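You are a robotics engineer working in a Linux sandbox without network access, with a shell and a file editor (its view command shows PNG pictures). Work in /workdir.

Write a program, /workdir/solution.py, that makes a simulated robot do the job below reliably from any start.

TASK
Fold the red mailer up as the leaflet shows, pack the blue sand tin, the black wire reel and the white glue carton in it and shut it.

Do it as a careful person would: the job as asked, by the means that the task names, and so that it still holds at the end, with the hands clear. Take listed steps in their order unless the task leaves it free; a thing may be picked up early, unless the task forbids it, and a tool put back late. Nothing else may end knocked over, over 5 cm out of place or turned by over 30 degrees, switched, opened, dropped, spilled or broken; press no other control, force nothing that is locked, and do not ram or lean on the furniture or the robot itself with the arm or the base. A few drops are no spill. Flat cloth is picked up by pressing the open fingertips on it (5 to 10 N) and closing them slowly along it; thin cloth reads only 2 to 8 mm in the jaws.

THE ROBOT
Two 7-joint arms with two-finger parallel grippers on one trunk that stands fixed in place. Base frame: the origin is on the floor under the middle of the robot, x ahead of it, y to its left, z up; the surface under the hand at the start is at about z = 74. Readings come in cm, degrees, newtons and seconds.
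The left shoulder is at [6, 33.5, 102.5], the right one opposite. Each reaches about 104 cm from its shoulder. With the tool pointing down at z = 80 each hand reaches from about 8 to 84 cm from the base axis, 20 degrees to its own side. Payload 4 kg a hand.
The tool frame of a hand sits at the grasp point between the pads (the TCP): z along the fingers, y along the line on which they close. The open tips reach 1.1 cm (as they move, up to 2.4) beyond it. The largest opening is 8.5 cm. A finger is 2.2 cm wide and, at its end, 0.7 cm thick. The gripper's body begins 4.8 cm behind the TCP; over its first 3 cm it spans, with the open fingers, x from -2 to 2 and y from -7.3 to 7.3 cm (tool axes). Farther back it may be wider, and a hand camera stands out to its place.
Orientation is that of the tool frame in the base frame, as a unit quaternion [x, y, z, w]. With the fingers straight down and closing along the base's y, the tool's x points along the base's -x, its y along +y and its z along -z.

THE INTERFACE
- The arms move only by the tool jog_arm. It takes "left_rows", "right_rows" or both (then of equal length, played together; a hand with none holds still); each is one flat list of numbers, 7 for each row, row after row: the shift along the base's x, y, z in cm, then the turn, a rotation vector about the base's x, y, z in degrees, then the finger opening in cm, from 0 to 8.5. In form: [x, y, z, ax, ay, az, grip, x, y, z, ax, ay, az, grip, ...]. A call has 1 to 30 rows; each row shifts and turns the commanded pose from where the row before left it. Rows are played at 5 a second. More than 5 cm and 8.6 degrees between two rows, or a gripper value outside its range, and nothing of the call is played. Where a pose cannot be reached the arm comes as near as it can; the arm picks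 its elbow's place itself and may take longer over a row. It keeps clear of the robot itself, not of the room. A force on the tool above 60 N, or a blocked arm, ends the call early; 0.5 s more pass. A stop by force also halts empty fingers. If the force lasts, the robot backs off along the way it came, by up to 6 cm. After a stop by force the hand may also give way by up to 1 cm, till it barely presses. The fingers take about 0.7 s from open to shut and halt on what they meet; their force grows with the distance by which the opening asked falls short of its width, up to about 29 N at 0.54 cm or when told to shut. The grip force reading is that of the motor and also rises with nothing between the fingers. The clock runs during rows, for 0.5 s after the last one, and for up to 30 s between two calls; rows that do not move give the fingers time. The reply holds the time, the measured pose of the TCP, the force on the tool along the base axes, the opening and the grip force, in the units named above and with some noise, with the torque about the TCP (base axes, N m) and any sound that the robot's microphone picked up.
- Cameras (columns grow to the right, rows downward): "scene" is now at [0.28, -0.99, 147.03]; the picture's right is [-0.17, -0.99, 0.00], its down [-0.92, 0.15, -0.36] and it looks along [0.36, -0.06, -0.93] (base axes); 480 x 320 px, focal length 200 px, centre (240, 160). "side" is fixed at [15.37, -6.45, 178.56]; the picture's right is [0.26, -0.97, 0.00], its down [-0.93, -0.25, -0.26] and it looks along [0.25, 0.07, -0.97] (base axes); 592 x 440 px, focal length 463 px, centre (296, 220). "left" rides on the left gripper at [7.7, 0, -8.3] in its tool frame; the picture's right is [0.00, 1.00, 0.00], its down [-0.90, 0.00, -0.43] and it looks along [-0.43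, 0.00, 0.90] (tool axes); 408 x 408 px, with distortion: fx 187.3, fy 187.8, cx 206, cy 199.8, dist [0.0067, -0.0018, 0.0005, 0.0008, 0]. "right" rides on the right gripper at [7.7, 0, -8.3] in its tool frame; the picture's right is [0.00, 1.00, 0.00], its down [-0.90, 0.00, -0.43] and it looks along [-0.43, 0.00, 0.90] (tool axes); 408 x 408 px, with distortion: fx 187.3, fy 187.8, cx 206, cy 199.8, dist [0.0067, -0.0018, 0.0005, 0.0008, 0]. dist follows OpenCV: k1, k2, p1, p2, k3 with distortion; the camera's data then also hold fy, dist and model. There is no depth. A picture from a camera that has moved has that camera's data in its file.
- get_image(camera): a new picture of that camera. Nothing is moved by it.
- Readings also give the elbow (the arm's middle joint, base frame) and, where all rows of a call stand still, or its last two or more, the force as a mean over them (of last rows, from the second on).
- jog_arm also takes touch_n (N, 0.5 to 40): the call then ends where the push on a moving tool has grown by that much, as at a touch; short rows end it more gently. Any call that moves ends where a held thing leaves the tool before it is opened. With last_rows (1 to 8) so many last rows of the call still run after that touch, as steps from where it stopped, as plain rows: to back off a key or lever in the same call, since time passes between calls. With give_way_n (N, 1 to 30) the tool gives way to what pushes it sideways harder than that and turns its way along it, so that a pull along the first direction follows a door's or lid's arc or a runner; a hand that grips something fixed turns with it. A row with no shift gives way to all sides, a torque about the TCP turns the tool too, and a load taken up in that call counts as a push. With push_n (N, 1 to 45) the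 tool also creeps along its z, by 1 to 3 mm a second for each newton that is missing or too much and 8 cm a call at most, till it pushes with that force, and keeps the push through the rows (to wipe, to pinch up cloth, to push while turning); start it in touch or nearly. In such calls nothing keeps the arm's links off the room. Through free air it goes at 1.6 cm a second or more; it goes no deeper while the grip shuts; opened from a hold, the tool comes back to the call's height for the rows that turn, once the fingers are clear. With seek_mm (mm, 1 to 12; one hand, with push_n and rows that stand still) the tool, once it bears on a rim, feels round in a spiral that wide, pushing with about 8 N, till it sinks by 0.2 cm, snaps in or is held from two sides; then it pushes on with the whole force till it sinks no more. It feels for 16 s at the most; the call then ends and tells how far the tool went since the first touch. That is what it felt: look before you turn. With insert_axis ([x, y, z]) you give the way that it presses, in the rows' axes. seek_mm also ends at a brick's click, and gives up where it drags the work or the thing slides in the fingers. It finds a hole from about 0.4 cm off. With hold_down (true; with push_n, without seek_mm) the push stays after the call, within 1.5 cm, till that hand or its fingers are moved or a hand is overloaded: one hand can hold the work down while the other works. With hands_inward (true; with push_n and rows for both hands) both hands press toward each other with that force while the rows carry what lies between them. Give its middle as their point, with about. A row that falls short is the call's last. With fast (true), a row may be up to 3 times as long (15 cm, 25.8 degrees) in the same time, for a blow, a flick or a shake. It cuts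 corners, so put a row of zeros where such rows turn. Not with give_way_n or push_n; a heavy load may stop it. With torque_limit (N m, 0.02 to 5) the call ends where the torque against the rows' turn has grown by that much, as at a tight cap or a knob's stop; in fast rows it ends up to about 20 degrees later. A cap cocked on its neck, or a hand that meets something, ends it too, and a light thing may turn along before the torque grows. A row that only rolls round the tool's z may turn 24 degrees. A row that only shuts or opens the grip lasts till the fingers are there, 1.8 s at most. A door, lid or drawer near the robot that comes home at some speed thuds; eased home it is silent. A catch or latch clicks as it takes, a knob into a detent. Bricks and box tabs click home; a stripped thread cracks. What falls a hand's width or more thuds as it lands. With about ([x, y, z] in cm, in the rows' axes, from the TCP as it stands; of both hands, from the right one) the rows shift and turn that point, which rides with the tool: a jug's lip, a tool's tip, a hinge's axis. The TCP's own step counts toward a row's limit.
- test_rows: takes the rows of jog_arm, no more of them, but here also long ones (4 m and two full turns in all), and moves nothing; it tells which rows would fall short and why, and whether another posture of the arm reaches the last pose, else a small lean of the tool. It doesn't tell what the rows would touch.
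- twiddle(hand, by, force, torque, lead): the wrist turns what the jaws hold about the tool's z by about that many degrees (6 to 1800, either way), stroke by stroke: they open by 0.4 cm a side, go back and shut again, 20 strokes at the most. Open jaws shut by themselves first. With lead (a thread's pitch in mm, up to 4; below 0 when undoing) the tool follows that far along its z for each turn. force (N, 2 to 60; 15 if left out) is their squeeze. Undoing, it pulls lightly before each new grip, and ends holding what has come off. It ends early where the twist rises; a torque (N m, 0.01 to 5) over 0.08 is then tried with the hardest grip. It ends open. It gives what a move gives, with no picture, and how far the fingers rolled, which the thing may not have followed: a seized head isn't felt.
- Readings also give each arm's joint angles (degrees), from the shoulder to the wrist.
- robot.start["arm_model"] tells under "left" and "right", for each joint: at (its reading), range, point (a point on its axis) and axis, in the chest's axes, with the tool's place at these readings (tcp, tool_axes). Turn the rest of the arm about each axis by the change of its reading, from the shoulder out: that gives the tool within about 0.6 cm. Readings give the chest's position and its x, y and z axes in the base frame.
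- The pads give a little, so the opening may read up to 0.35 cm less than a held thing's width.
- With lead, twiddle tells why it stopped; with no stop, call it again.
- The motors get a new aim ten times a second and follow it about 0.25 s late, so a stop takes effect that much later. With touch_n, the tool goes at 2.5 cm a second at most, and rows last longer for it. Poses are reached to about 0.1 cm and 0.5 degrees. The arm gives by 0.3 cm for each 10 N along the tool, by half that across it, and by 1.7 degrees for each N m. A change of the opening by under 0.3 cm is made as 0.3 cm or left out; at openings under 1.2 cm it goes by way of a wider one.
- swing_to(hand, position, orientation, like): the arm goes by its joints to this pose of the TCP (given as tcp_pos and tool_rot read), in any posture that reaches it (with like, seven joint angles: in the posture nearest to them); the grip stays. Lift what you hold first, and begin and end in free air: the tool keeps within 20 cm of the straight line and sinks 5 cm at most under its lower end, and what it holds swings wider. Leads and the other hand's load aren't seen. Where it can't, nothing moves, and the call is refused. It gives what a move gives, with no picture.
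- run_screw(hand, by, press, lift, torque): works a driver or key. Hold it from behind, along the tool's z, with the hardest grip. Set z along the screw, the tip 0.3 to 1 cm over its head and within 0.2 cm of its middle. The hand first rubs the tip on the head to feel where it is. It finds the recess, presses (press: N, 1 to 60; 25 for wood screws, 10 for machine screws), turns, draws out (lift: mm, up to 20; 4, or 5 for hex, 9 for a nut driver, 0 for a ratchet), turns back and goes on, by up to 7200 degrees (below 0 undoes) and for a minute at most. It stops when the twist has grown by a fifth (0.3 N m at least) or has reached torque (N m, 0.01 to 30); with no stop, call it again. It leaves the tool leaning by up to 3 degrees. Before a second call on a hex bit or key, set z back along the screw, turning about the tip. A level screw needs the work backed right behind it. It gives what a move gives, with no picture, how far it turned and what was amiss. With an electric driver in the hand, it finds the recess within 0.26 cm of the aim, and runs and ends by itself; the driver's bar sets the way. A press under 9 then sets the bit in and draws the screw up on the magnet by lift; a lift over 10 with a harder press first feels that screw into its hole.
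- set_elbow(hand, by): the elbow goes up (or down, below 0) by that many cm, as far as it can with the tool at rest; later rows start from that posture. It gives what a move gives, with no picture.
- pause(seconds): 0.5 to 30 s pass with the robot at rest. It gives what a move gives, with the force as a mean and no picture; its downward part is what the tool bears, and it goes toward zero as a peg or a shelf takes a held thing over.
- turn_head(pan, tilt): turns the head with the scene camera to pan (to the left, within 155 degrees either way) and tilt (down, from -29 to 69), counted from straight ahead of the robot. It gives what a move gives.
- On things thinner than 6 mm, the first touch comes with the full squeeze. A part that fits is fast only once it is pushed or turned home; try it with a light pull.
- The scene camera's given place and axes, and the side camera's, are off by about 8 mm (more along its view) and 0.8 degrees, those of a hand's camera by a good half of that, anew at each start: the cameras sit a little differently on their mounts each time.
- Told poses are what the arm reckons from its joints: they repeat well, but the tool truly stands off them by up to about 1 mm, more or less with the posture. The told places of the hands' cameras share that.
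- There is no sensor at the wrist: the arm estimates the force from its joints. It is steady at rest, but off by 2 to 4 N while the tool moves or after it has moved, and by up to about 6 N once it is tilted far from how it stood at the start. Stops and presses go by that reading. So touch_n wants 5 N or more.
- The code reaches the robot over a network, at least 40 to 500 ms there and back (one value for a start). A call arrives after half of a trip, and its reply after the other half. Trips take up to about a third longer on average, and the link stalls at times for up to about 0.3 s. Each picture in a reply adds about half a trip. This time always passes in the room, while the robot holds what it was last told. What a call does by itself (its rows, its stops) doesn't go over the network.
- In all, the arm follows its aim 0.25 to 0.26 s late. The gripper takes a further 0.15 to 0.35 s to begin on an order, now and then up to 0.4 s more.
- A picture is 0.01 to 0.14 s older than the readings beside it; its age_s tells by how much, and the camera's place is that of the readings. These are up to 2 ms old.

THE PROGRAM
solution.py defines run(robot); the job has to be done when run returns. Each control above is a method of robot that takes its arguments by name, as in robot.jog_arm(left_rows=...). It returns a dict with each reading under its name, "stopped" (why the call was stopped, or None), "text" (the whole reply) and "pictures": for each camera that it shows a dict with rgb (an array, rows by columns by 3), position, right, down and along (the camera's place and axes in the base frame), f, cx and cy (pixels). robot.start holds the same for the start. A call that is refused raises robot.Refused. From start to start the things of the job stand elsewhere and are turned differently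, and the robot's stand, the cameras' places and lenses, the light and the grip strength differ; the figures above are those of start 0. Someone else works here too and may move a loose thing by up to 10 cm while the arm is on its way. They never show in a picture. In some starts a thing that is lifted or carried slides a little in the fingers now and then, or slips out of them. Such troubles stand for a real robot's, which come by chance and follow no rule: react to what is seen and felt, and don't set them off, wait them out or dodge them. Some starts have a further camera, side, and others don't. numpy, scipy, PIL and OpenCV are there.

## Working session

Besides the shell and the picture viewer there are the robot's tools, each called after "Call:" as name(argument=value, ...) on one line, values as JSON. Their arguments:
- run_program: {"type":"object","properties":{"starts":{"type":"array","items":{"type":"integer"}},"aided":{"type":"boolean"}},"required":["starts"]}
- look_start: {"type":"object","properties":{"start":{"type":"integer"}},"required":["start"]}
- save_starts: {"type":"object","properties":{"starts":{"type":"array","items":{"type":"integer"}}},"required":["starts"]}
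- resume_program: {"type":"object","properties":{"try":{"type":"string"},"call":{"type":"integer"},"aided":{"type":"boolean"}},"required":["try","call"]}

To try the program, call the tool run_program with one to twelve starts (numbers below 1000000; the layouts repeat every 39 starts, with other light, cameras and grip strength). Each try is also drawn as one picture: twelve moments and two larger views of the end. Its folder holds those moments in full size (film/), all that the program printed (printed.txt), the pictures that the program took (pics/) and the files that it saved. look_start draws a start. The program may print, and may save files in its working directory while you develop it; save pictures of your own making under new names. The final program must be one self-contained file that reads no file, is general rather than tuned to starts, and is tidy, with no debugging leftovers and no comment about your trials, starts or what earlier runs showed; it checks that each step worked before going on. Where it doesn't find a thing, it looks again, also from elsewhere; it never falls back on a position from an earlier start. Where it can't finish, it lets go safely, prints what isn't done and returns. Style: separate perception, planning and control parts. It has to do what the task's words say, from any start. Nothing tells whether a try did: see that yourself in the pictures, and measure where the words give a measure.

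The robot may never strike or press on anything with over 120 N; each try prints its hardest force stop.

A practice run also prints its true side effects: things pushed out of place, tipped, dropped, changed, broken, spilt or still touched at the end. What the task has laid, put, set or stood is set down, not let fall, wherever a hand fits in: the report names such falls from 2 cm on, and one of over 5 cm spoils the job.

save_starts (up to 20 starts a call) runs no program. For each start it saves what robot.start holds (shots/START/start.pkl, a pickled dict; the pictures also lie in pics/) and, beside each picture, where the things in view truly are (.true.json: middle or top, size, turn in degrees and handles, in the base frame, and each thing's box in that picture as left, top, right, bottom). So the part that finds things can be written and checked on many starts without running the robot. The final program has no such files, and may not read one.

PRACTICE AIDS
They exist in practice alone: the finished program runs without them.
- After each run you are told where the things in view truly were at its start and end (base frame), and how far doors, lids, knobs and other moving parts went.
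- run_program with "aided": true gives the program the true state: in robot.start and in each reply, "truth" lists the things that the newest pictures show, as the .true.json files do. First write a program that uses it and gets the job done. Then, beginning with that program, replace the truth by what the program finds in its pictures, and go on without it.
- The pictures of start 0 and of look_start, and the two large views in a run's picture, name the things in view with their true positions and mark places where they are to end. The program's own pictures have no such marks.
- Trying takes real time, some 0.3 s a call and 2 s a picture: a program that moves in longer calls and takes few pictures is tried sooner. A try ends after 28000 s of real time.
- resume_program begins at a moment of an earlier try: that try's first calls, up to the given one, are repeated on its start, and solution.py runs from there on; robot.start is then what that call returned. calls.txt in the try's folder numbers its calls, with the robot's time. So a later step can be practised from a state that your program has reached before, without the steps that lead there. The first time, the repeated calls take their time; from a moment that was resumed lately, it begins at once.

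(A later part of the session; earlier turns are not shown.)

View /workdir/v/a.png

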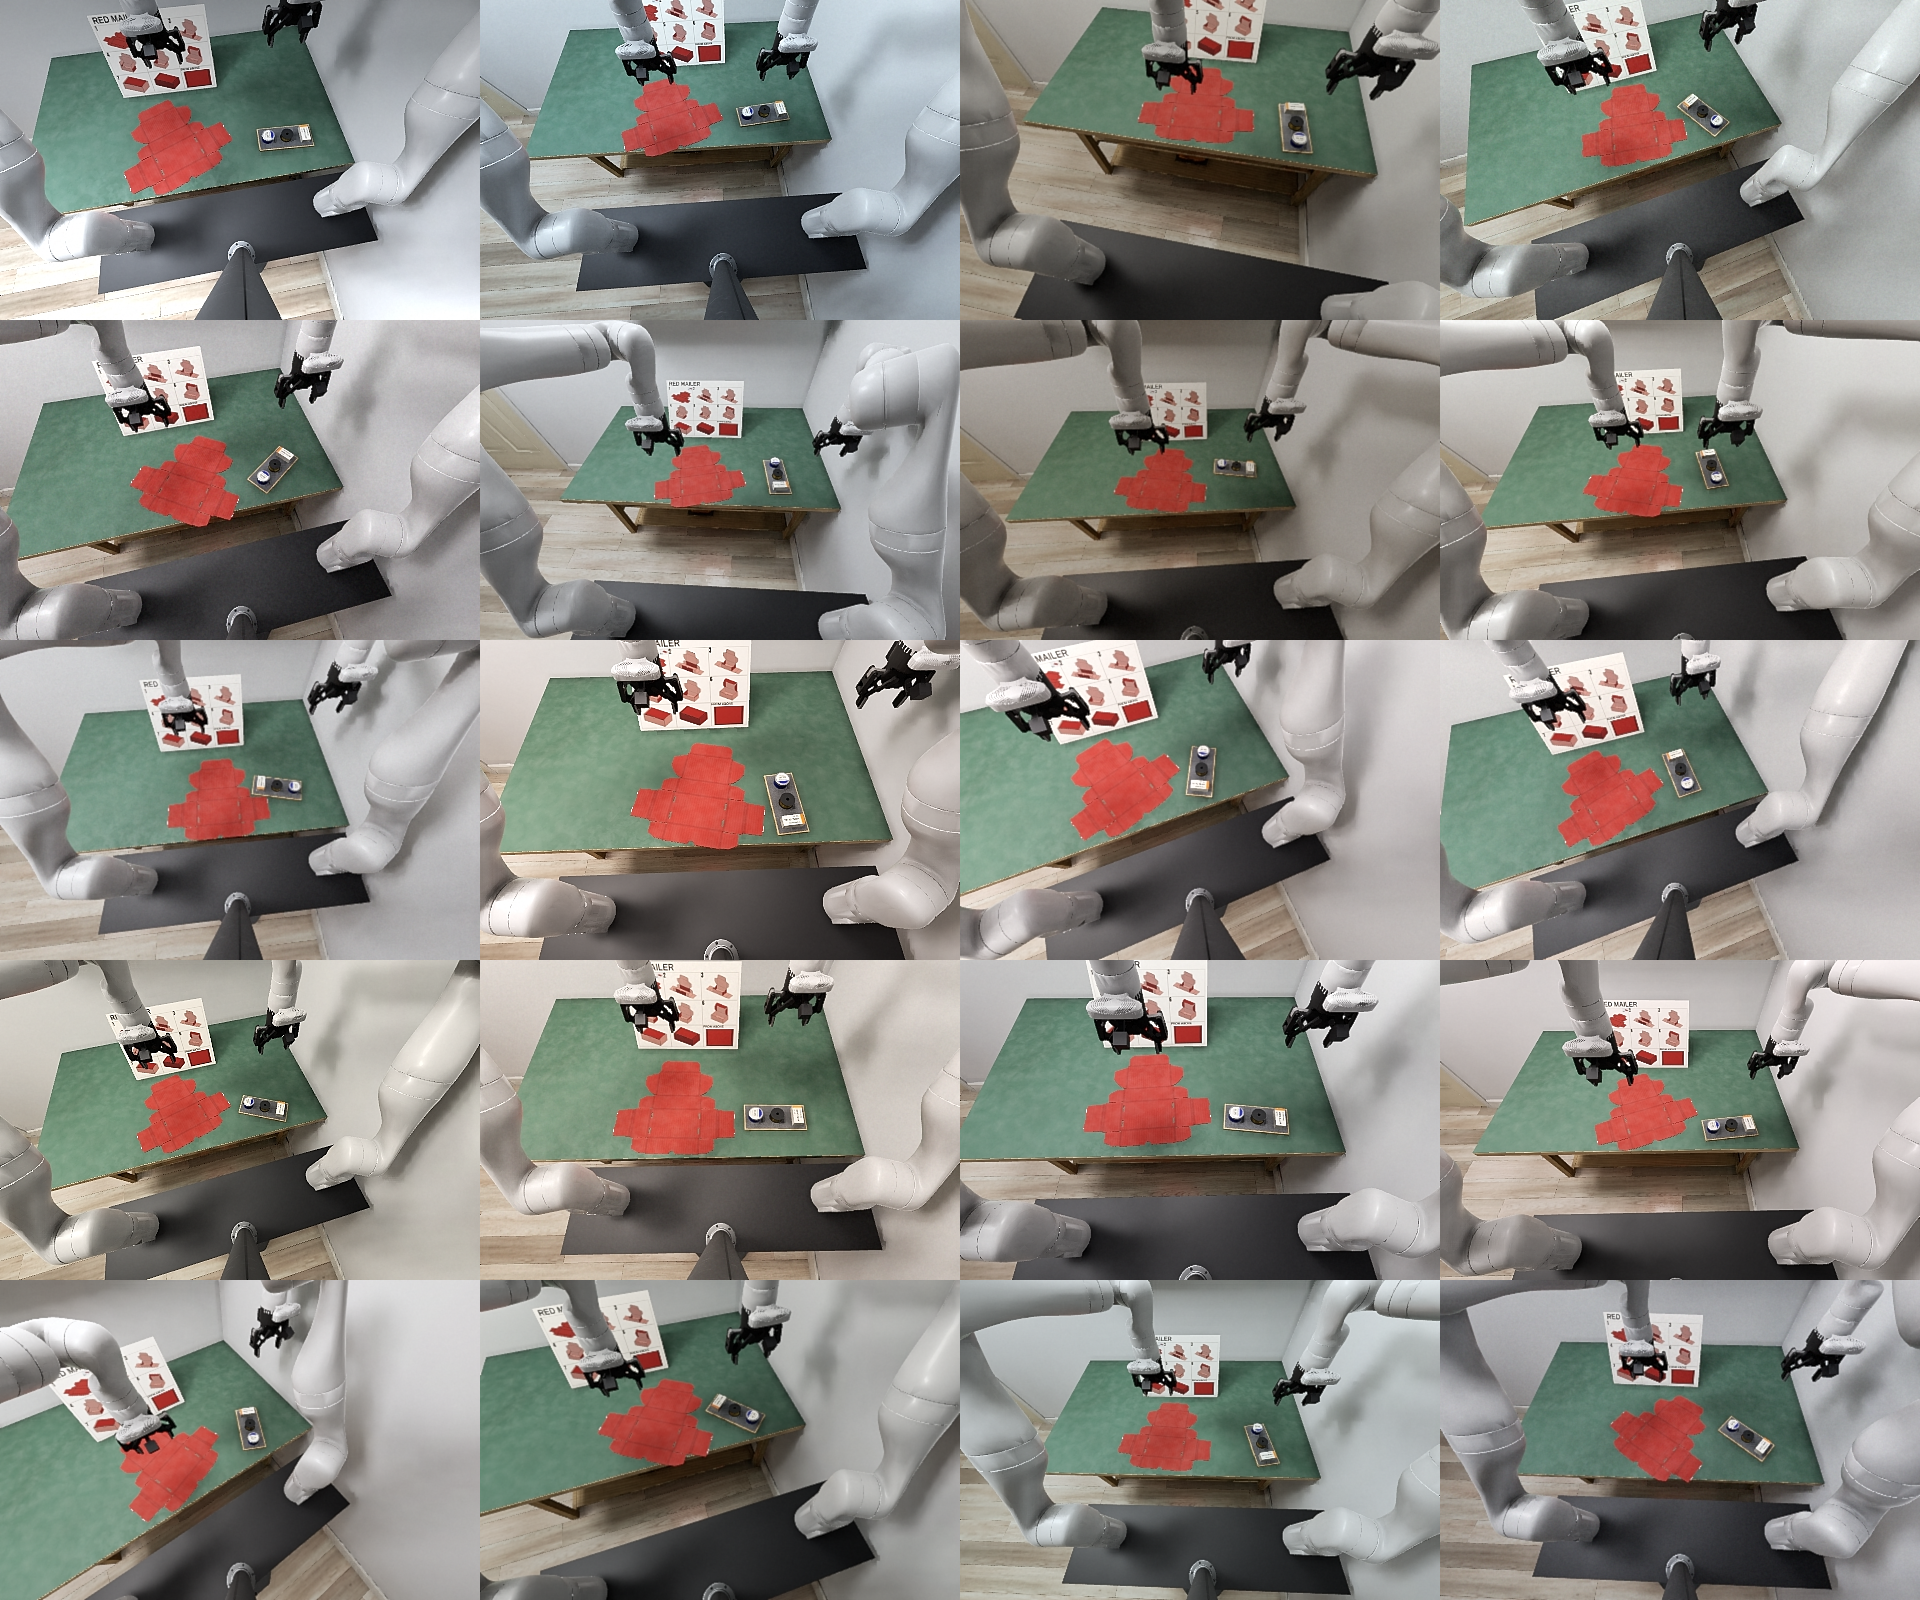

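```bash
cd /workdir; cat > solution.py <<'E'
import numpy as np, json
from scipy.spatial.transform import Rotation as Rot
def pose(r,h): return np.array(r[h+'_tcp_pos'],float), Rot.from_quat(r[h+'_tool_rot'])
DOWN=Rot.from_quat([0,1,0,0])
def run(robot):
    st={'r':robot.start}
    def go(h,p,R,g):
        p0,R0=pose(st['r'],h)
        d=np.array(p)-p0; w=(R*R0.inv()).as_rotvec(degrees=True)
        n=int(max(np.linalg.norm(d)/3,np.linalg.norm(w)/6))+1
        rows=(list(d/n)+list(w/n)+[g])*n
        r=robot.jog_arm(**{h+'_rows':[float(x) for x in rows]})
        st['r']=r; print(r['text']); print(list(r.keys()), list(r.get('pictures',{})))
    print(json.dumps(robot.start['truth']))
    print([a for a in dir(robot) if not a.startswith('_')])
    go('left',[58,20,96],Rot.from_euler('y',-40,degrees=True)*DOWN,8.5)
    robot.get_image(camera='left')
    go('left',[60,29,97],Rot.from_euler('y',-40,degrees=True)*DOWN,8.5)
    robot.get_image(camera='left')
    go('left',[60,10,97],Rot.from_euler('y',-40,degrees=True)*DOWN,8.5)
    robot.get_image(camera='left')
    go('left',[60,10,88],Rot.from_euler('y',-40,degrees=True)*DOWN,8.5)
    robot.get_image(camera='left')
    go('left',[60,29,88],Rot.from_euler('y',-40,degrees=True)*DOWN,8.5)
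    robot.get_image(camera='left')
    go('left',[48,23,98],Rot.from_euler('z',22,degrees=True)*Rot.from_euler('y',15,degrees=True)*DOWN,8.5)
    r=robot.get_image(camera='left')
    print(r['text'],json.dumps(r['truth']))
    go('left',[38,19,88],Rot.from_euler('z',22,degrees=True)*Rot.from_euler('y',15,degrees=True)*DOWN,0)
    robot.get_image(camera='left')
    robot.get_image(camera='side')
E
```

```text
(no output)
```

Call:
run_program(starts=[0], aided=true)

```text
start 0: the program ran to its end; ended at 19 s after 15 calls; force stops 0; side effects: none; picture: runs/003_start0/film.png
truly, at the start (base frame, cm): red mailer middle [34.1, 18.1, 74.1], turned -68.0 degrees; blue sand tin middle [34.9, -17.8, 76.5], turned 176.0 degrees; red mailer inside top [34.4, 18.2, 74.3], turned -68.0 degrees; black wire reel middle [34.3, -25.4, 76.3], turned 176.0 degrees; white glue carton middle [33.8, -32.4, 76.3], turned 176.0 degrees; red mailer right lid wing middle [53.7, 14.7, 74.1], turned to 0.0 degrees (shut 90.0, open 0.0); red mailer right back ear middle [46.1, 10.5, 74.1], turned to 0.0 degrees (shut 90.0, open 0.0); red mailer lid middle [49.8, 24.3, 74.1], turned to -0.0 degrees (shut 90.0, open 0.0); mailer leaflet middle [75.7, 19.8, 87.3], turned -92.0 degrees; red mailer back wall middle [42.0, 21.2, 74.1], turned to -0.0 degrees (shut 90.0, open 0.0); red mailer tuck flap middle [57.3, 27.2, 74.1], turned to -0.0 degrees (shut 90.0, open 0.0); red mailer right outer wall middle [38.5, 6.7, 74.1], turned to -0.0 degrees (shut 90.0, open 0.0); red mailer right wall top middle [39.7, 3.6, 74.1], turned to 0.0 degrees (shut 90.0, open 0.0); red mailer right inner wall middle [40.9, 0.7, 74.1], turned to 0.0 degrees (shut 90.0, open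 0.0); red mailer left lid wing middle [46.1, 33.9, 74.1], turned to 0.0 degrees (shut 90.0, open 0.0); refill goods board middle [34.4, -25.0, 74.5], turned 176.0 degrees
truly, at the end (base frame, cm): red mailer middle [34.1, 18.1, 74.1], turned -68.0 degrees; blue sand tin middle [34.9, -17.8, 76.5], turned 176.0 degrees; red mailer inside top [34.4, 18.2, 74.3], turned -68.0 degrees; black wire reel middle [34.3, -25.4, 76.3], turned 176.0 degrees; white glue carton middle [33.8, -32.4, 76.3], turned 176.0 degrees; red mailer back wall middle [42.0, 21.2, 74.1], turned to -0.0 degrees (shut 90.0, open 0.0); red mailer right back ear middle [46.1, 10.5, 74.1], turned to 0.0 degrees (shut 90.0, open 0.0); red mailer right outer wall middle [38.5, 6.7, 74.1], turned to -0.0 degrees (shut 90.0, open 0.0); red mailer front wall middle [26.1, 14.9, 74.1], turned to 0.0 degrees (shut 90.0, open 0.0); red mailer left back ear middle [37.7, 31.8, 74.1], turned to 0.0 degrees (shut 90.0, open 0.0); red mailer lid middle [49.8, 24.3, 74.1], turned to -0.0 degrees (shut 90.0, open 0.0); red mailer left outer wall middle [29.6, 29.5, 74.1], turned to -0.0 degrees (shut 90.0, open 0.0); red mailer right wall top middle [39.7, 3.6, 74.1], turned to 0.0 degrees (shut 90.0, open 0.0); red mailer right lid wing middle [53.7, 14.7, 74.1], turned to 0.0 degrees (shut 90.0, open 0.0); red mailer right front ear middle [30.4, 4.3, 74.1], turned to -0.0 degrees (shut 90.0, open 0.0); red mailer left wall top middle [28.4, 32.5, 74.1], turned to 0.0 degrees (shut 90.0, open 0.0)
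truly, parts that move: red mailer right lid wing turns from 90 (shut) to 0 (open) degrees: 0 at the start, 0 to 0 on the way, 0 at the end; red mailer right back ear turns from 90 (shut) to 0 (open) degrees: 0 at the start, 0 to 0 on the way, 0 at the end; red mailer lid turns from 90 (shut) to 0 (open) degrees: -0 at the start, -0 to -0 on the way, -0 at the end; red mailer back wall turns from 90 (shut) to 0 (open) degrees: -0 at the start, -0 to -0 on the way, -0 at the end; red mailer tuck flap turns from 90 (shut) to 0 (open) degrees: -0 at the start, -0 to -0 on the way, -0 at the end; red mailer right outer wall turns from 90 (shut) to 0 (open) degrees: -0 at the start, -0 to -0 on the way, -0 at the end; red mailer right wall top turns from 90 (shut) to 0 (open) degrees: 0 at the start, 0 to 0 on the way, 0 at the end; red mailer right inner wall turns from 90 (shut) to 0 (open) degrees: 0 at the start, 0 to 0 on the way, 0 at the end
.1]], "moves": "turns", "axis": [0.93, 0.37, 0.0], "pivot": [46.7, 31.8, 74.1], "now": 0.0, "shut_open": [90.0, 0.0]}, {"name": "red mailer right back ear", "centre": [46.1, 10.5, 74.1], "handles": [[46.4, 8.5, 74.1]], "moves": "turns", "axis": [-0.93, -0.37, 0.0], "pivot": [45.4, 12.9, 74.1], "now": 0.0, "shut_open": [90.0, 0.0]}, {"name": "red mailer left back ear", "centre": [37.7, 31.8, 74.1], "handles": [[36.6, 33.5, 74.1]], "moves": "turns", "axis": [0.93, 0.37, 0.0], "pivot": [38.8, 29.6, 74.1], "now": 0.0, "shut_open": [90.0, 0.0]}, {"name": "red mailer right outer wall", "centre": [38.5, 6.7, 74.1], "moves": "turns", "axis": [-0.93, -0.37, 0.0], "pivot": [37.5, 9.4, 74.1], "now": -0.0, "shut_open": [90.0, 0.0]}, {"name": "red mailer left outer wall", "centre": [29.6, 29.5, 74.1], "moves": "turns", "axis": [0.93, 0.37, 0.0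], "pivot": [30.6, 26.7, 74.1], "now": -0.0, "shut_open": [90.0, 0.0]}, {"name": "mailer leaflet", "centre": [75.7, 19.8, 87.3], "size": [42.0, 19.3, 26.5], "yaw": -92.0, "tilt": 0, "foot_top_z": [74.0, 100.5]}, {"name": "red mailer right wall top", "centre": [39.7, 3.6, 74.1], "moves": "turns", "axis": [-0.93, -0.37, 0.0], "pivot": [39.6, 4.0, 74.1], "now": 0.0, "shut_open": [90.0, 0.0]}]
t: 18.4
left_tcp_pos: [38.03, 18.96, 88.05]
left_tool_rot: [-0.189, 0.973, -0.026, -0.13]
left_contact_force: [1.7, -0.8, 0.5]
left_moment: [0.09, 0.13, -0.36]
left_gripper_width: 0.0
left_gripper_force: 23.2
left_joint angles: [51.9, 34.6, 53.9, 109.7, 144.4, -68.8, -2.7]
left_elbow: [21.6, 14.41, 136.81]
right_tcp_pos: [49.31, -22.86, 106.58]
right_tool_rot: [-0.001, 1.0, 0.001, 0.001]
right_contact_force: [0.3, 1.2, 0.4]
right_moment: [-0.17, 0.2, -0.11]
right_gripper_width: 8.51
right_gripper_force: 0.1
right_joint angles: [-20.9, 27.3, -55.0, 79.0, 22.2, 84.8, 147.1]
right_elbow: [23.29, -40.5, 140.09]
left joints allow a turn about the tool's z of: [210.0, -210.0]
chest position: [-0.01, -0.0, 102.48]
chest axes: [[1.0, 0.0, 0.0], [0.0, 1.0, 0.0], [0.0, 0.0, 1.0]]
head pan, tilt: [-9.6, 68.8]
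['stopped', 'text', 't', 'left_tcp_pos', 'left_tool_rot', 'left_contact_force', 'left_moment', 'left_gripper_width', 'left_gripper_force', 'left_joint angles', 'left_elbow', 'right_tcp_pos', 'right_tool_rot', 'right_contact_force', 'right_moment', 'right_gripper_width', 'right_gripper_force', 'right_joint angles', 'right_elbow', "left joints allow a turn about the tool's z of", 'chest position', 'chest axes', 'head pan, tilt', 'truth', 'pictures'] []
```

```bash
cd /workdir; ls -R runs/003_start0; cat runs/003_start0/calls.txt | cut -c1-300; grep -n "jog_arm'" runs/003_start0/printed.txt | cut -c1-500; cat > mont.py <<'E'
import sys
from PIL import Image
def mont(files,cols,scale,out):
    ims=[Image.open(f).convert('RGB') for f in files]
    w=int(max(i.width for i in ims)*scale); h=int(max(i.height for i in ims)*scale)
    W=Image.new('RGB',(w*cols,h*((len(ims)+cols-1)//cols)))
    for k,i in enumerate(ims): W.paste(i.resize((int(i.width*scale),int(i.height*scale)),Image.LANCZOS),((k%cols)*w,(k//cols)*h))
    W.save(out)
if __name__=='__main__': mont(sys.argv[4:],int(sys.argv[2]),float(sys.argv[3]),sys.argv[1])
E
python3 mont.py v/a.png 3 1.5 $(ls runs/003_start0/pics/*left.png | tail -7 | head -6)
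```

```text
runs/003_start0:
calls.txt
film
film.png
pics
printed.txt
solution.py

runs/003_start0/film:
00_0s.png
01_0s.png
02_7s.png
03_7s.png
04_7s.png
05_7s.png
06_16s.png
07_16s.png
08_16s.png
09_16s.png
10_19s.png
11_19s.png

runs/003_start0/pics:
000_left.json
000_left.png
000_right.json
000_right.png
000_scene.json
000_scene.png
000_side.json
000_side.png
002_left.json
002_left.png
004_left.json
004_left.png
007_left.json
007_left.png
009_left.json
009_left.png
011_left.json
011_left.png
014_left.json
014_left.png
016_left.json
016_left.png
017_side.json
017_side.png
1 2.3 s jog_arm
2 2.4 s get_image
3 3.9 s jog_arm
4 4.0 s get_image
5 6.8 s jog_arm
6 7.0 s get_image
7 8.5 s jog_arm
8 8.6 s get_image
9 11.4 s jog_arm
10 11.6 s get_image
11 15.8 s jog_arm
12 15.9 s get_image
13 18.4 s jog_arm
14 18.5 s get_image
15 18.7 s get_image
```

View /workdir/v/a.png

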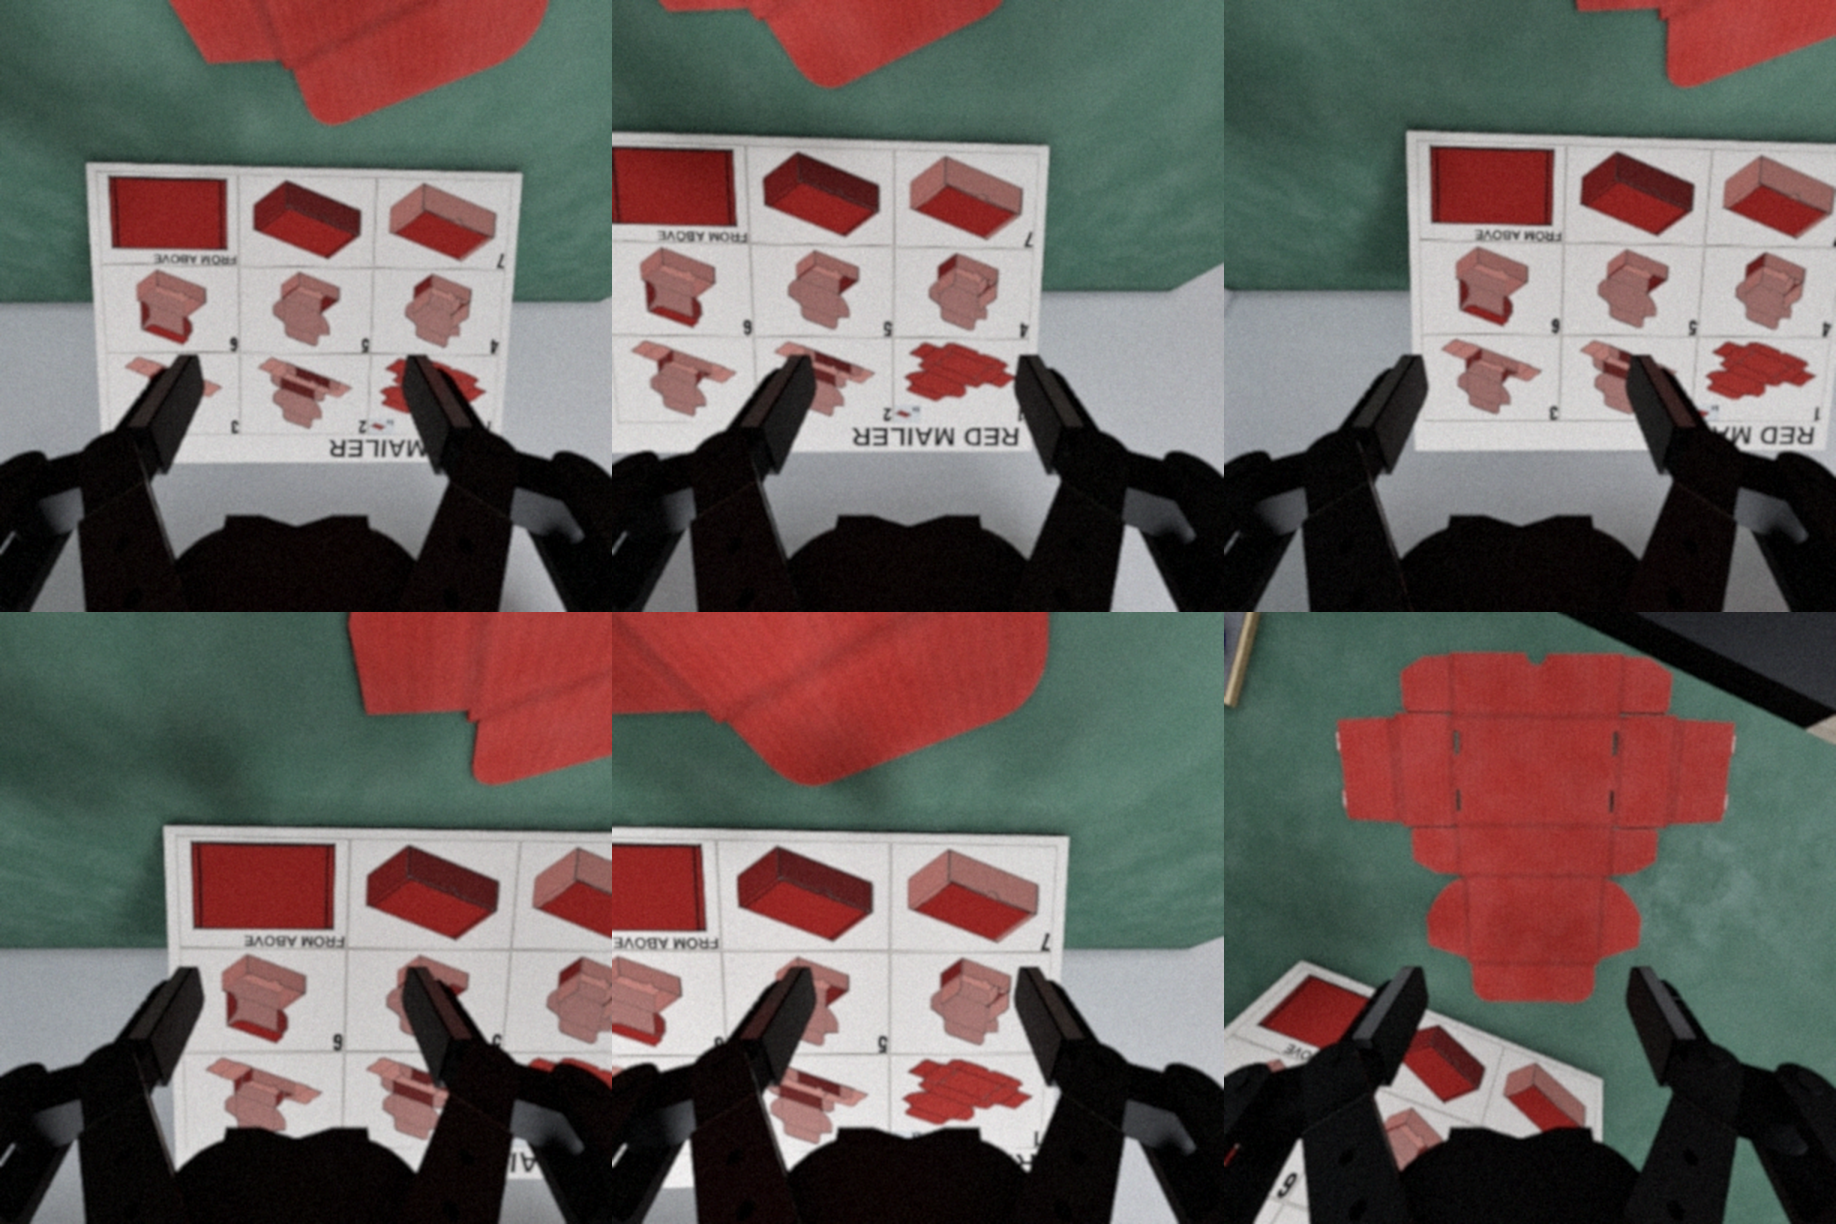

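```bash
cd /workdir; python3 -c "
from PIL import Image
a=Image.open('runs/003_start0/pics/004_left.png').rotate(180).crop((110,100,408,330)).resize((894,690),Image.LANCZOS)
b=Image.open('runs/003_start0/pics/007_left.png').rotate(180).crop((0,100,298,330)).resize((894,690),Image.LANCZOS)
W=Image.new('RGB',(1788,690)); W.paste(a,(0,0)); W.paste(b,(894,0)); W.save('v/a.png')"
```

```text
(no output)
```

View /workdir/v/a.png

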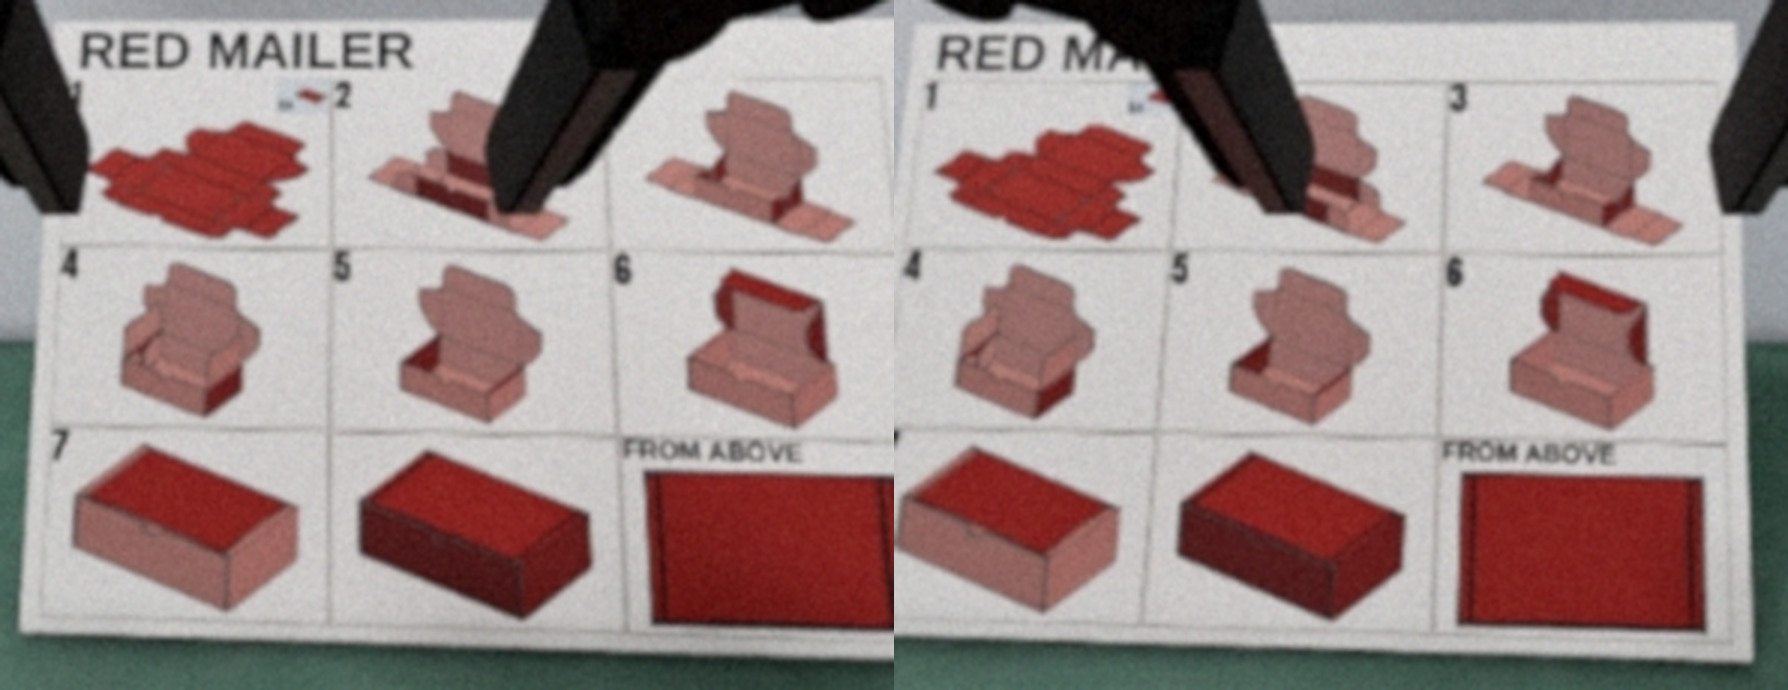

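```bash
cd /workdir; python3 -c "
import importlib
for m in ['mujoco','matplotlib','numba','torch','sklearn','skimage','shapely','trimesh','cv2','scipy']:
    try: print(m, importlib.import_module(m).__version__)
    except Exception as e: print(m,'no')
"; which gcc g++ cc
cat > rect.py <<'E'
import json,numpy as np,cv2
from PIL import Image
def load(f):
    c=json.load(open(f.replace('.png','.json'))); c['rgb']=np.array(Image.open(f).convert('RGB')); return c
def project(c,P):
    d=np.asarray(P,float)-np.array(c['position']); z=d@np.array(c['along']); x=d@np.array(c['right'])/z; y=d@np.array(c['down'])/z
    if 'dist' in c:
        k1,k2,p1,p2,k3=c['dist']; r=x*x+y*y; f=1+k1*r+k2*r*r+k3*r**3
        x,y=x*f+2*p1*x*y+p2*(r+2*x*x),y*f+p1*(r+2*y*y)+2*p2*x*y
    return np.stack([c['cx']+c['f']*x,c['cy']+c.get('fy',c['f'])*y],-1)
if __name__=='__main__':
    c=load('runs/003_start0/pics/014_left.png')
    S=25; a=np.radians(22); bx=np.array([np.cos(a),np.sin(a),0]); by=np.array([-np.sin(a),np.cos(a),0])
    X,Y=np.meshgrid(np.arange(29,-13,-1/S),np.arange(24,-24,-1/S),indexing='ij')
    P=np.array([34.1,18.1,74.28])+X[...,None]*bx+Y[...,None]*by
    uv=(project(c,P)-0.5).astype(np.float32)
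    im=cv2.remap(c['rgb'],uv[...,0],uv[...,1],cv2.INTER_CUBIC)
    for x in range(-12,29,2):
        cv2.line(im,(0,(29-x)*S),(12,(29-x)*S),(255,255,0),1); cv2.putText(im,str(x),(14,(29-x)*S+4),0,0.4,(255,255,0))
        for y in range(-22,24,2): cv2.circle(im,((24-y)*S,(29-x)*S),1,(255,255,255),-1)
    for y in range(-22,24,2): cv2.putText(im,str(y),((24-y)*S-8,14),0,0.4,(255,255,0))
    Image.fromarray(im).save('v/a.png')
E
python3 rect.py
python3 - <<'E'
import json,glob,numpy as np,collections
A=collections.defaultdict(list)
for s in range(39):
    T={}
    for f in glob.glob(f'/workdir/shots/{s}/pics/*.true.json'):
        for t in json.load(open(f))['things']: T[t['name']]=t
    m=T['red mailer']; a=np.radians(m['yaw']+90); R=np.array([[np.cos(a),np.sin(a),0],[-np.sin(a),np.cos(a),0],[0,0,1]])
    for n,t in T.items():
        if n.startswith('red mailer '):
            for k in ('centre','pivot','top'):
                if k in t: A[n,k].append(R@(np.array(t[k])-m['centre']))
            if 'handles' in t: A[n,'h'].append(R@(np.array(t['handles'][0])-m['centre']))
for k in sorted(A): print(k,len(A[k]),np.mean(A[k],0).round(2)[:2])
E
```

```text
mujoco 3.10.0
matplotlib no
numba no
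torch no
sklearn no
skimage no
shapely no
trimesh no
cv2 4.12.0
scipy 1.16.1
('red mailer back wall', 'centre') 39 [8.58 0.  ]
('red mailer back wall', 'pivot') 39 [5.65 0.  ]
('red mailer front wall', 'centre') 24 [-8.52 -0.03]
('red mailer front wall', 'pivot') 24 [-5.64 -0.01]
('red mailer inside', 'top') 39 [ 0.41 -0.  ]
('red mailer left back ear', 'centre') 34 [ 8.42 11.48]
('red mailer left back ear', 'h') 34 [ 8.01 13.44]
('red mailer left back ear', 'pivot') 34 [8.62 9.  ]
('red mailer left front ear', 'centre') 26 [-8.42 11.47]
('red mailer left front ear', 'h') 26 [-8.03 13.42]
('red mailer left front ear', 'pivot') 26 [-8.63  8.99]
('red mailer left inner wall', 'centre') 15 [-0.   18.65]
('red mailer left inner wall', 'h') 15 [-2.000e-02  2.074e+01]
('red mailer left inner wall', 'pivot') 15 [ 0.   15.79]
('red mailer left lid wing', 'centre') 23 [17.03 10.33]
('red mailer left lid wing', 'h') 23 [18.2  12.31]
('red mailer left lid wing', 'pivot') 23 [16.78  8.21]
('red mailer left outer wall', 'centre') 36 [-0.   12.24]
('red mailer left outer wall', 'pivot') 36 [-0.    9.33]
('red mailer left wall top', 'centre') 29 [-1.000e-02  1.548e+01]
('red mailer left wall top', 'pivot') 29 [-0.02 15.12]
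('red mailer lid', 'centre') 25 [1.694e+01 1.000e-02]
('red mailer lid', 'pivot') 25 [11.46  0.  ]
('red mailer right back ear', 'centre') 31 [  8.43 -11.48]
('red mailer right back ear', 'h') 31 [  8.03 -13.43]
('red mailer right back ear', 'pivot') 31 [ 8.63 -8.99]
('red mailer right front ear', 'centre') 18 [ -8.43 -11.49]
('red mailer right front ear', 'h') 18 [ -8.03 -13.45]
('red mailer right front ear', 'pivot') 18 [-8.63 -9.  ]
('red mailer right inner wall', 'centre') 10 [ -0.1  -18.66]
('red mailer right inner wall', 'h') 10 [ -0.09 -20.74]
('red mailer right inner wall', 'pivot') 10 [ -0.08 -15.81]
('red mailer right lid wing', 'centre') 17 [ 17.03 -10.34]
('red mailer right lid wing', 'h') 17 [ 18.21 -12.31]
('red mailer right lid wing', 'pivot') 17 [16.79 -8.23]
('red mailer right outer wall', 'centre') 26 [  0.   -12.26]
('red mailer right outer wall', 'pivot') 26 [ 0.   -9.32]
('red mailer right wall top', 'centre') 18 [ -0.02 -15.49]
('red mailer right wall top', 'pivot') 18 [ -0.   -15.13]
('red mailer tuck flap', 'centre') 17 [24.96 -0.  ]
('red mailer tuck flap', 'h') 17 [2.673e+01 1.000e-02]
('red mailer tuck flap', 'pivot') 17 [2.242e+01 1.000e-02]which: no gcc in (/usr/local/sbin:/usr/local/bin:/usr/sbin:/usr/bin:/sbin:/bin)
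which: no g++ in (/usr/local/sbin:/usr/local/bin:/usr/sbin:/usr/bin:/sbin:/bin)
which: no cc in (/usr/local/sbin:/usr/local/bin:/usr/sbin:/usr/bin:/sbin:/bin)
```

View /workdir/v/a.png

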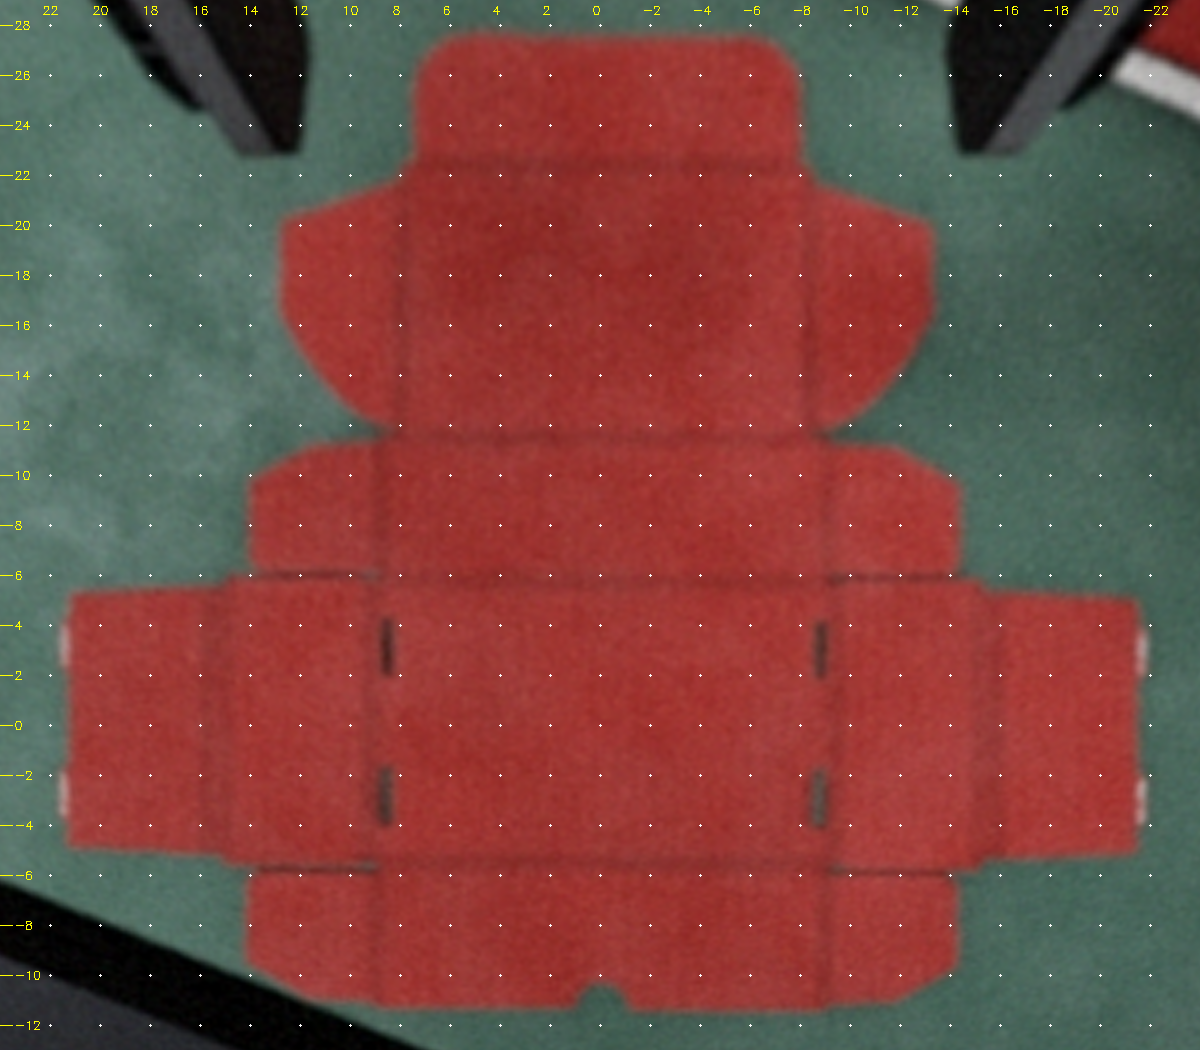

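```bash
cd /workdir
cat > dev.py <<'E'
import numpy as np, json
from scipy.spatial.transform import Rotation as Rot, Slerp
DOWN=Rot.from_quat([0,1,0,0])
TABLE=74.0
TIP=2.4
def rot(axis,deg):
    a=np.array(axis,float); return Rot.from_rotvec(a/np.linalg.norm(a)*deg,degrees=True)
def ori(yaw=0,lx=0,ly=0):
    """down, turned by yaw; wrist leans lx deg toward +bx and ly toward +by"""
    return Rot.from_rotvec([-ly,lx,0],degrees=True)*rot([0,0,1],yaw)*DOWN
class Dev:
    def __init__(s,robot):
        s.robot=robot; s.r=robot.start; s.cmd={}; s.g={}; s.T={}
        for h in ('left','right'):
            s.sync(h); s.g[h]=float(np.clip(s.r[h+'_gripper_width'],0,8.5))
            if s.r[h+'_gripper_force']>10: s.g[h]=0.0
        s.upd(); 
    def upd(s):
        s.seen=set()
        for t in s.r.get('truth',[]): s.T[t['name'].replace('red mailer ','')]=t; s.seen.add(t['name'].replace('red mailer ',''))
    def frame(s):
        m=s.T['red mailer']; s.o=np.array([m['centre'][0],m['centre'][1],TABLE]); s.F=rot([0,0,1],m['yaw']+90)
    def sync(s,h): s.cmd[h]=(np.array(s.r[h+'_tcp_pos'],float),Rot.from_quat(s.r[h+'_tool_rot']))
    def W(s,tip,R,g=0.0,ext=TIP):
        Rw=s.F*R; return (s.o+s.F.apply(np.array(tip,float))-Rw.apply([0,0,ext]),Rw,g)
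    def tip(s,h,ext=TIP):
        p=np.array(s.r[h+'_tcp_pos'])+Rot.from_quat(s.r[h+'_tool_rot']).apply([0,0,ext]); return s.F.inv().apply(p-s.o)
    def force(s,h): return s.F.inv().apply(s.r[h+'_contact_force'])
    def move(s,left=None,right=None,step=3.0,deg=7.0,hold=0,**kw):
        K={h:(k if isinstance(k,list) else [k]) for h,k in (('left',left),('right',right)) if k is not None}
        n=max(len(k) for k in K.values()); rows={h:[] for h in K}; cur={h:s.cmd[h] for h in K}
        for i in range(n):
            D={}
            for h,k in K.items():
                p,R,g=k[min(i,len(k)-1)]; D[h]=(p-cur[h][0],(R*cur[h][1].inv()).as_rotvec(degrees=True),g); cur[h]=(p,R)
            m=max(int(np.ceil(max(np.linalg.norm(d)/step,np.linalg.norm(w)/deg,1e-6))) for d,w,g in D.values())
            for h,(d,w,g) in D.items(): rows[h]+=[[*(d/m),*(w/m),g]]*m
        for h in K: rows[h]+=[[0,0,0,0,0,0,rows[h][-1][6]]]*hold
        N=len(next(iter(rows.values())))
        for a in range(0,N,30):
            s.r=s.robot.jog_arm(**{h+'_rows':[float(x) for r in rows[h][a:a+30] for x in r] for h in K},**kw); s.upd()
            for h in K: s.g[h]=rows[h][min(a+29,N-1)][6]
            if s.r['stopped']:
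                print('STOP',s.r['stopped'])
                for h in K: s.sync(h)
                return s.r['stopped']
        for h in K:
            s.cmd[h]=cur[h]
            e=np.linalg.norm(np.array(s.r[h+'_tcp_pos'])-cur[h][0]); ea=(Rot.from_quat(s.r[h+'_tool_rot'])*cur[h][1].inv()).magnitude()*57.3
            if e>0.5 or ea>2.5: print('OFF',h,round(e,2),round(ea,1),s.extra())
    def extra(s):
        return [l for l in s.r['text'].split('\n') if not l.startswith(('t:','left_','right_','chest','head','left joints allow','right joints allow','truth','True'))and len(l)<400]
    def pic(s,c='side'):
        s.r2=s.robot.get_image(camera=c)
        s.seen=set()
        for t in s.r2.get('truth',[]): s.T[t['name'].replace('red mailer ','')]=t; s.seen.add(t['name'].replace('red mailer ',''))
        return s.r2['pictures'][c]
    def log(s,tag='',names=None):
        ab=lambda n:''.join(w[0] for w in n.split()) if n not in('lid',) else n
        m=s.T['red mailer']
        A=' '.join(f"{ab(n)}={t['now']:.0f}" for n,t in s.T.items() if 'now' in t and n in s.seen and (abs(t['now'])>0.6))
        print(f"{tag} t={s.r['t']:.0f} L{s.tip('left').round(2).tolist()} F{s.force('left').round(0).tolist()} R{s.tip('right').round(2).tolist()} F{s.force('right').round(0).tolist()} box{s.F.inv().apply(np.array(m['centre'])-s.o).round(1).tolist()},{m['yaw']:.0f},{m.get('tilt')} {A}", *s.extra())
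E
cat > mk.sh <<'E'
#!/bin/sh
cat dev.py $1 > solution.py
E
chmod +x mk.sh
cat > e1.py <<'E'
def run(robot):
    d=Dev(robot); d.frame(); W=d.W
    RL=ori(0,0,25); RR=ori(90,0,0)
    d.move(left=W([0,5,15],RL),right=W([-13.5,-6,15],RR))
    d.move(left=W([0,5,1.5],RL),right=W([-13.5,-6,1.0],RR)); d.log('above')
    d.move(left=W([0,5,-0.5],RL),step=0.1,touch_n=8); d.log('touchL')
    d.move(right=W([-13.5,-6,-0.5],RR),step=0.1,touch_n=6); d.log('touchR')
    d.r=robot.pause(seconds=1); d.log('pause')
    print(d.r['text'])
    z=d.tip('right')[2]
    for dz in (0,0.05,0.1,0.15,0.2):
        d.move(right=W([-13.5,-6,z+dz],RR),hold=2); d.log('dz')
    d.move(right=W([-13.5,-6,z+0.12],RR))
    for x in (-12.6,-12.4,-12.2,-12.1,-12.0):
        d.move(right=W([x,-6,z+0.12],RR),hold=2); d.log('in')
    d.pic('side')
    for a in (5,10,20,30):
        d.move(right=W([-5.65-0.75-5.6*np.cos(np.radians(a)),-6,z+0.12+5.8*np.sin(np.radians(a))*0.8],RR),step=0.2); d.log('lift')
    d.pic('side'); d.log(); d.pic('right'); d.log()
E
./mk.sh e1.py
```

```text
(no output)
```

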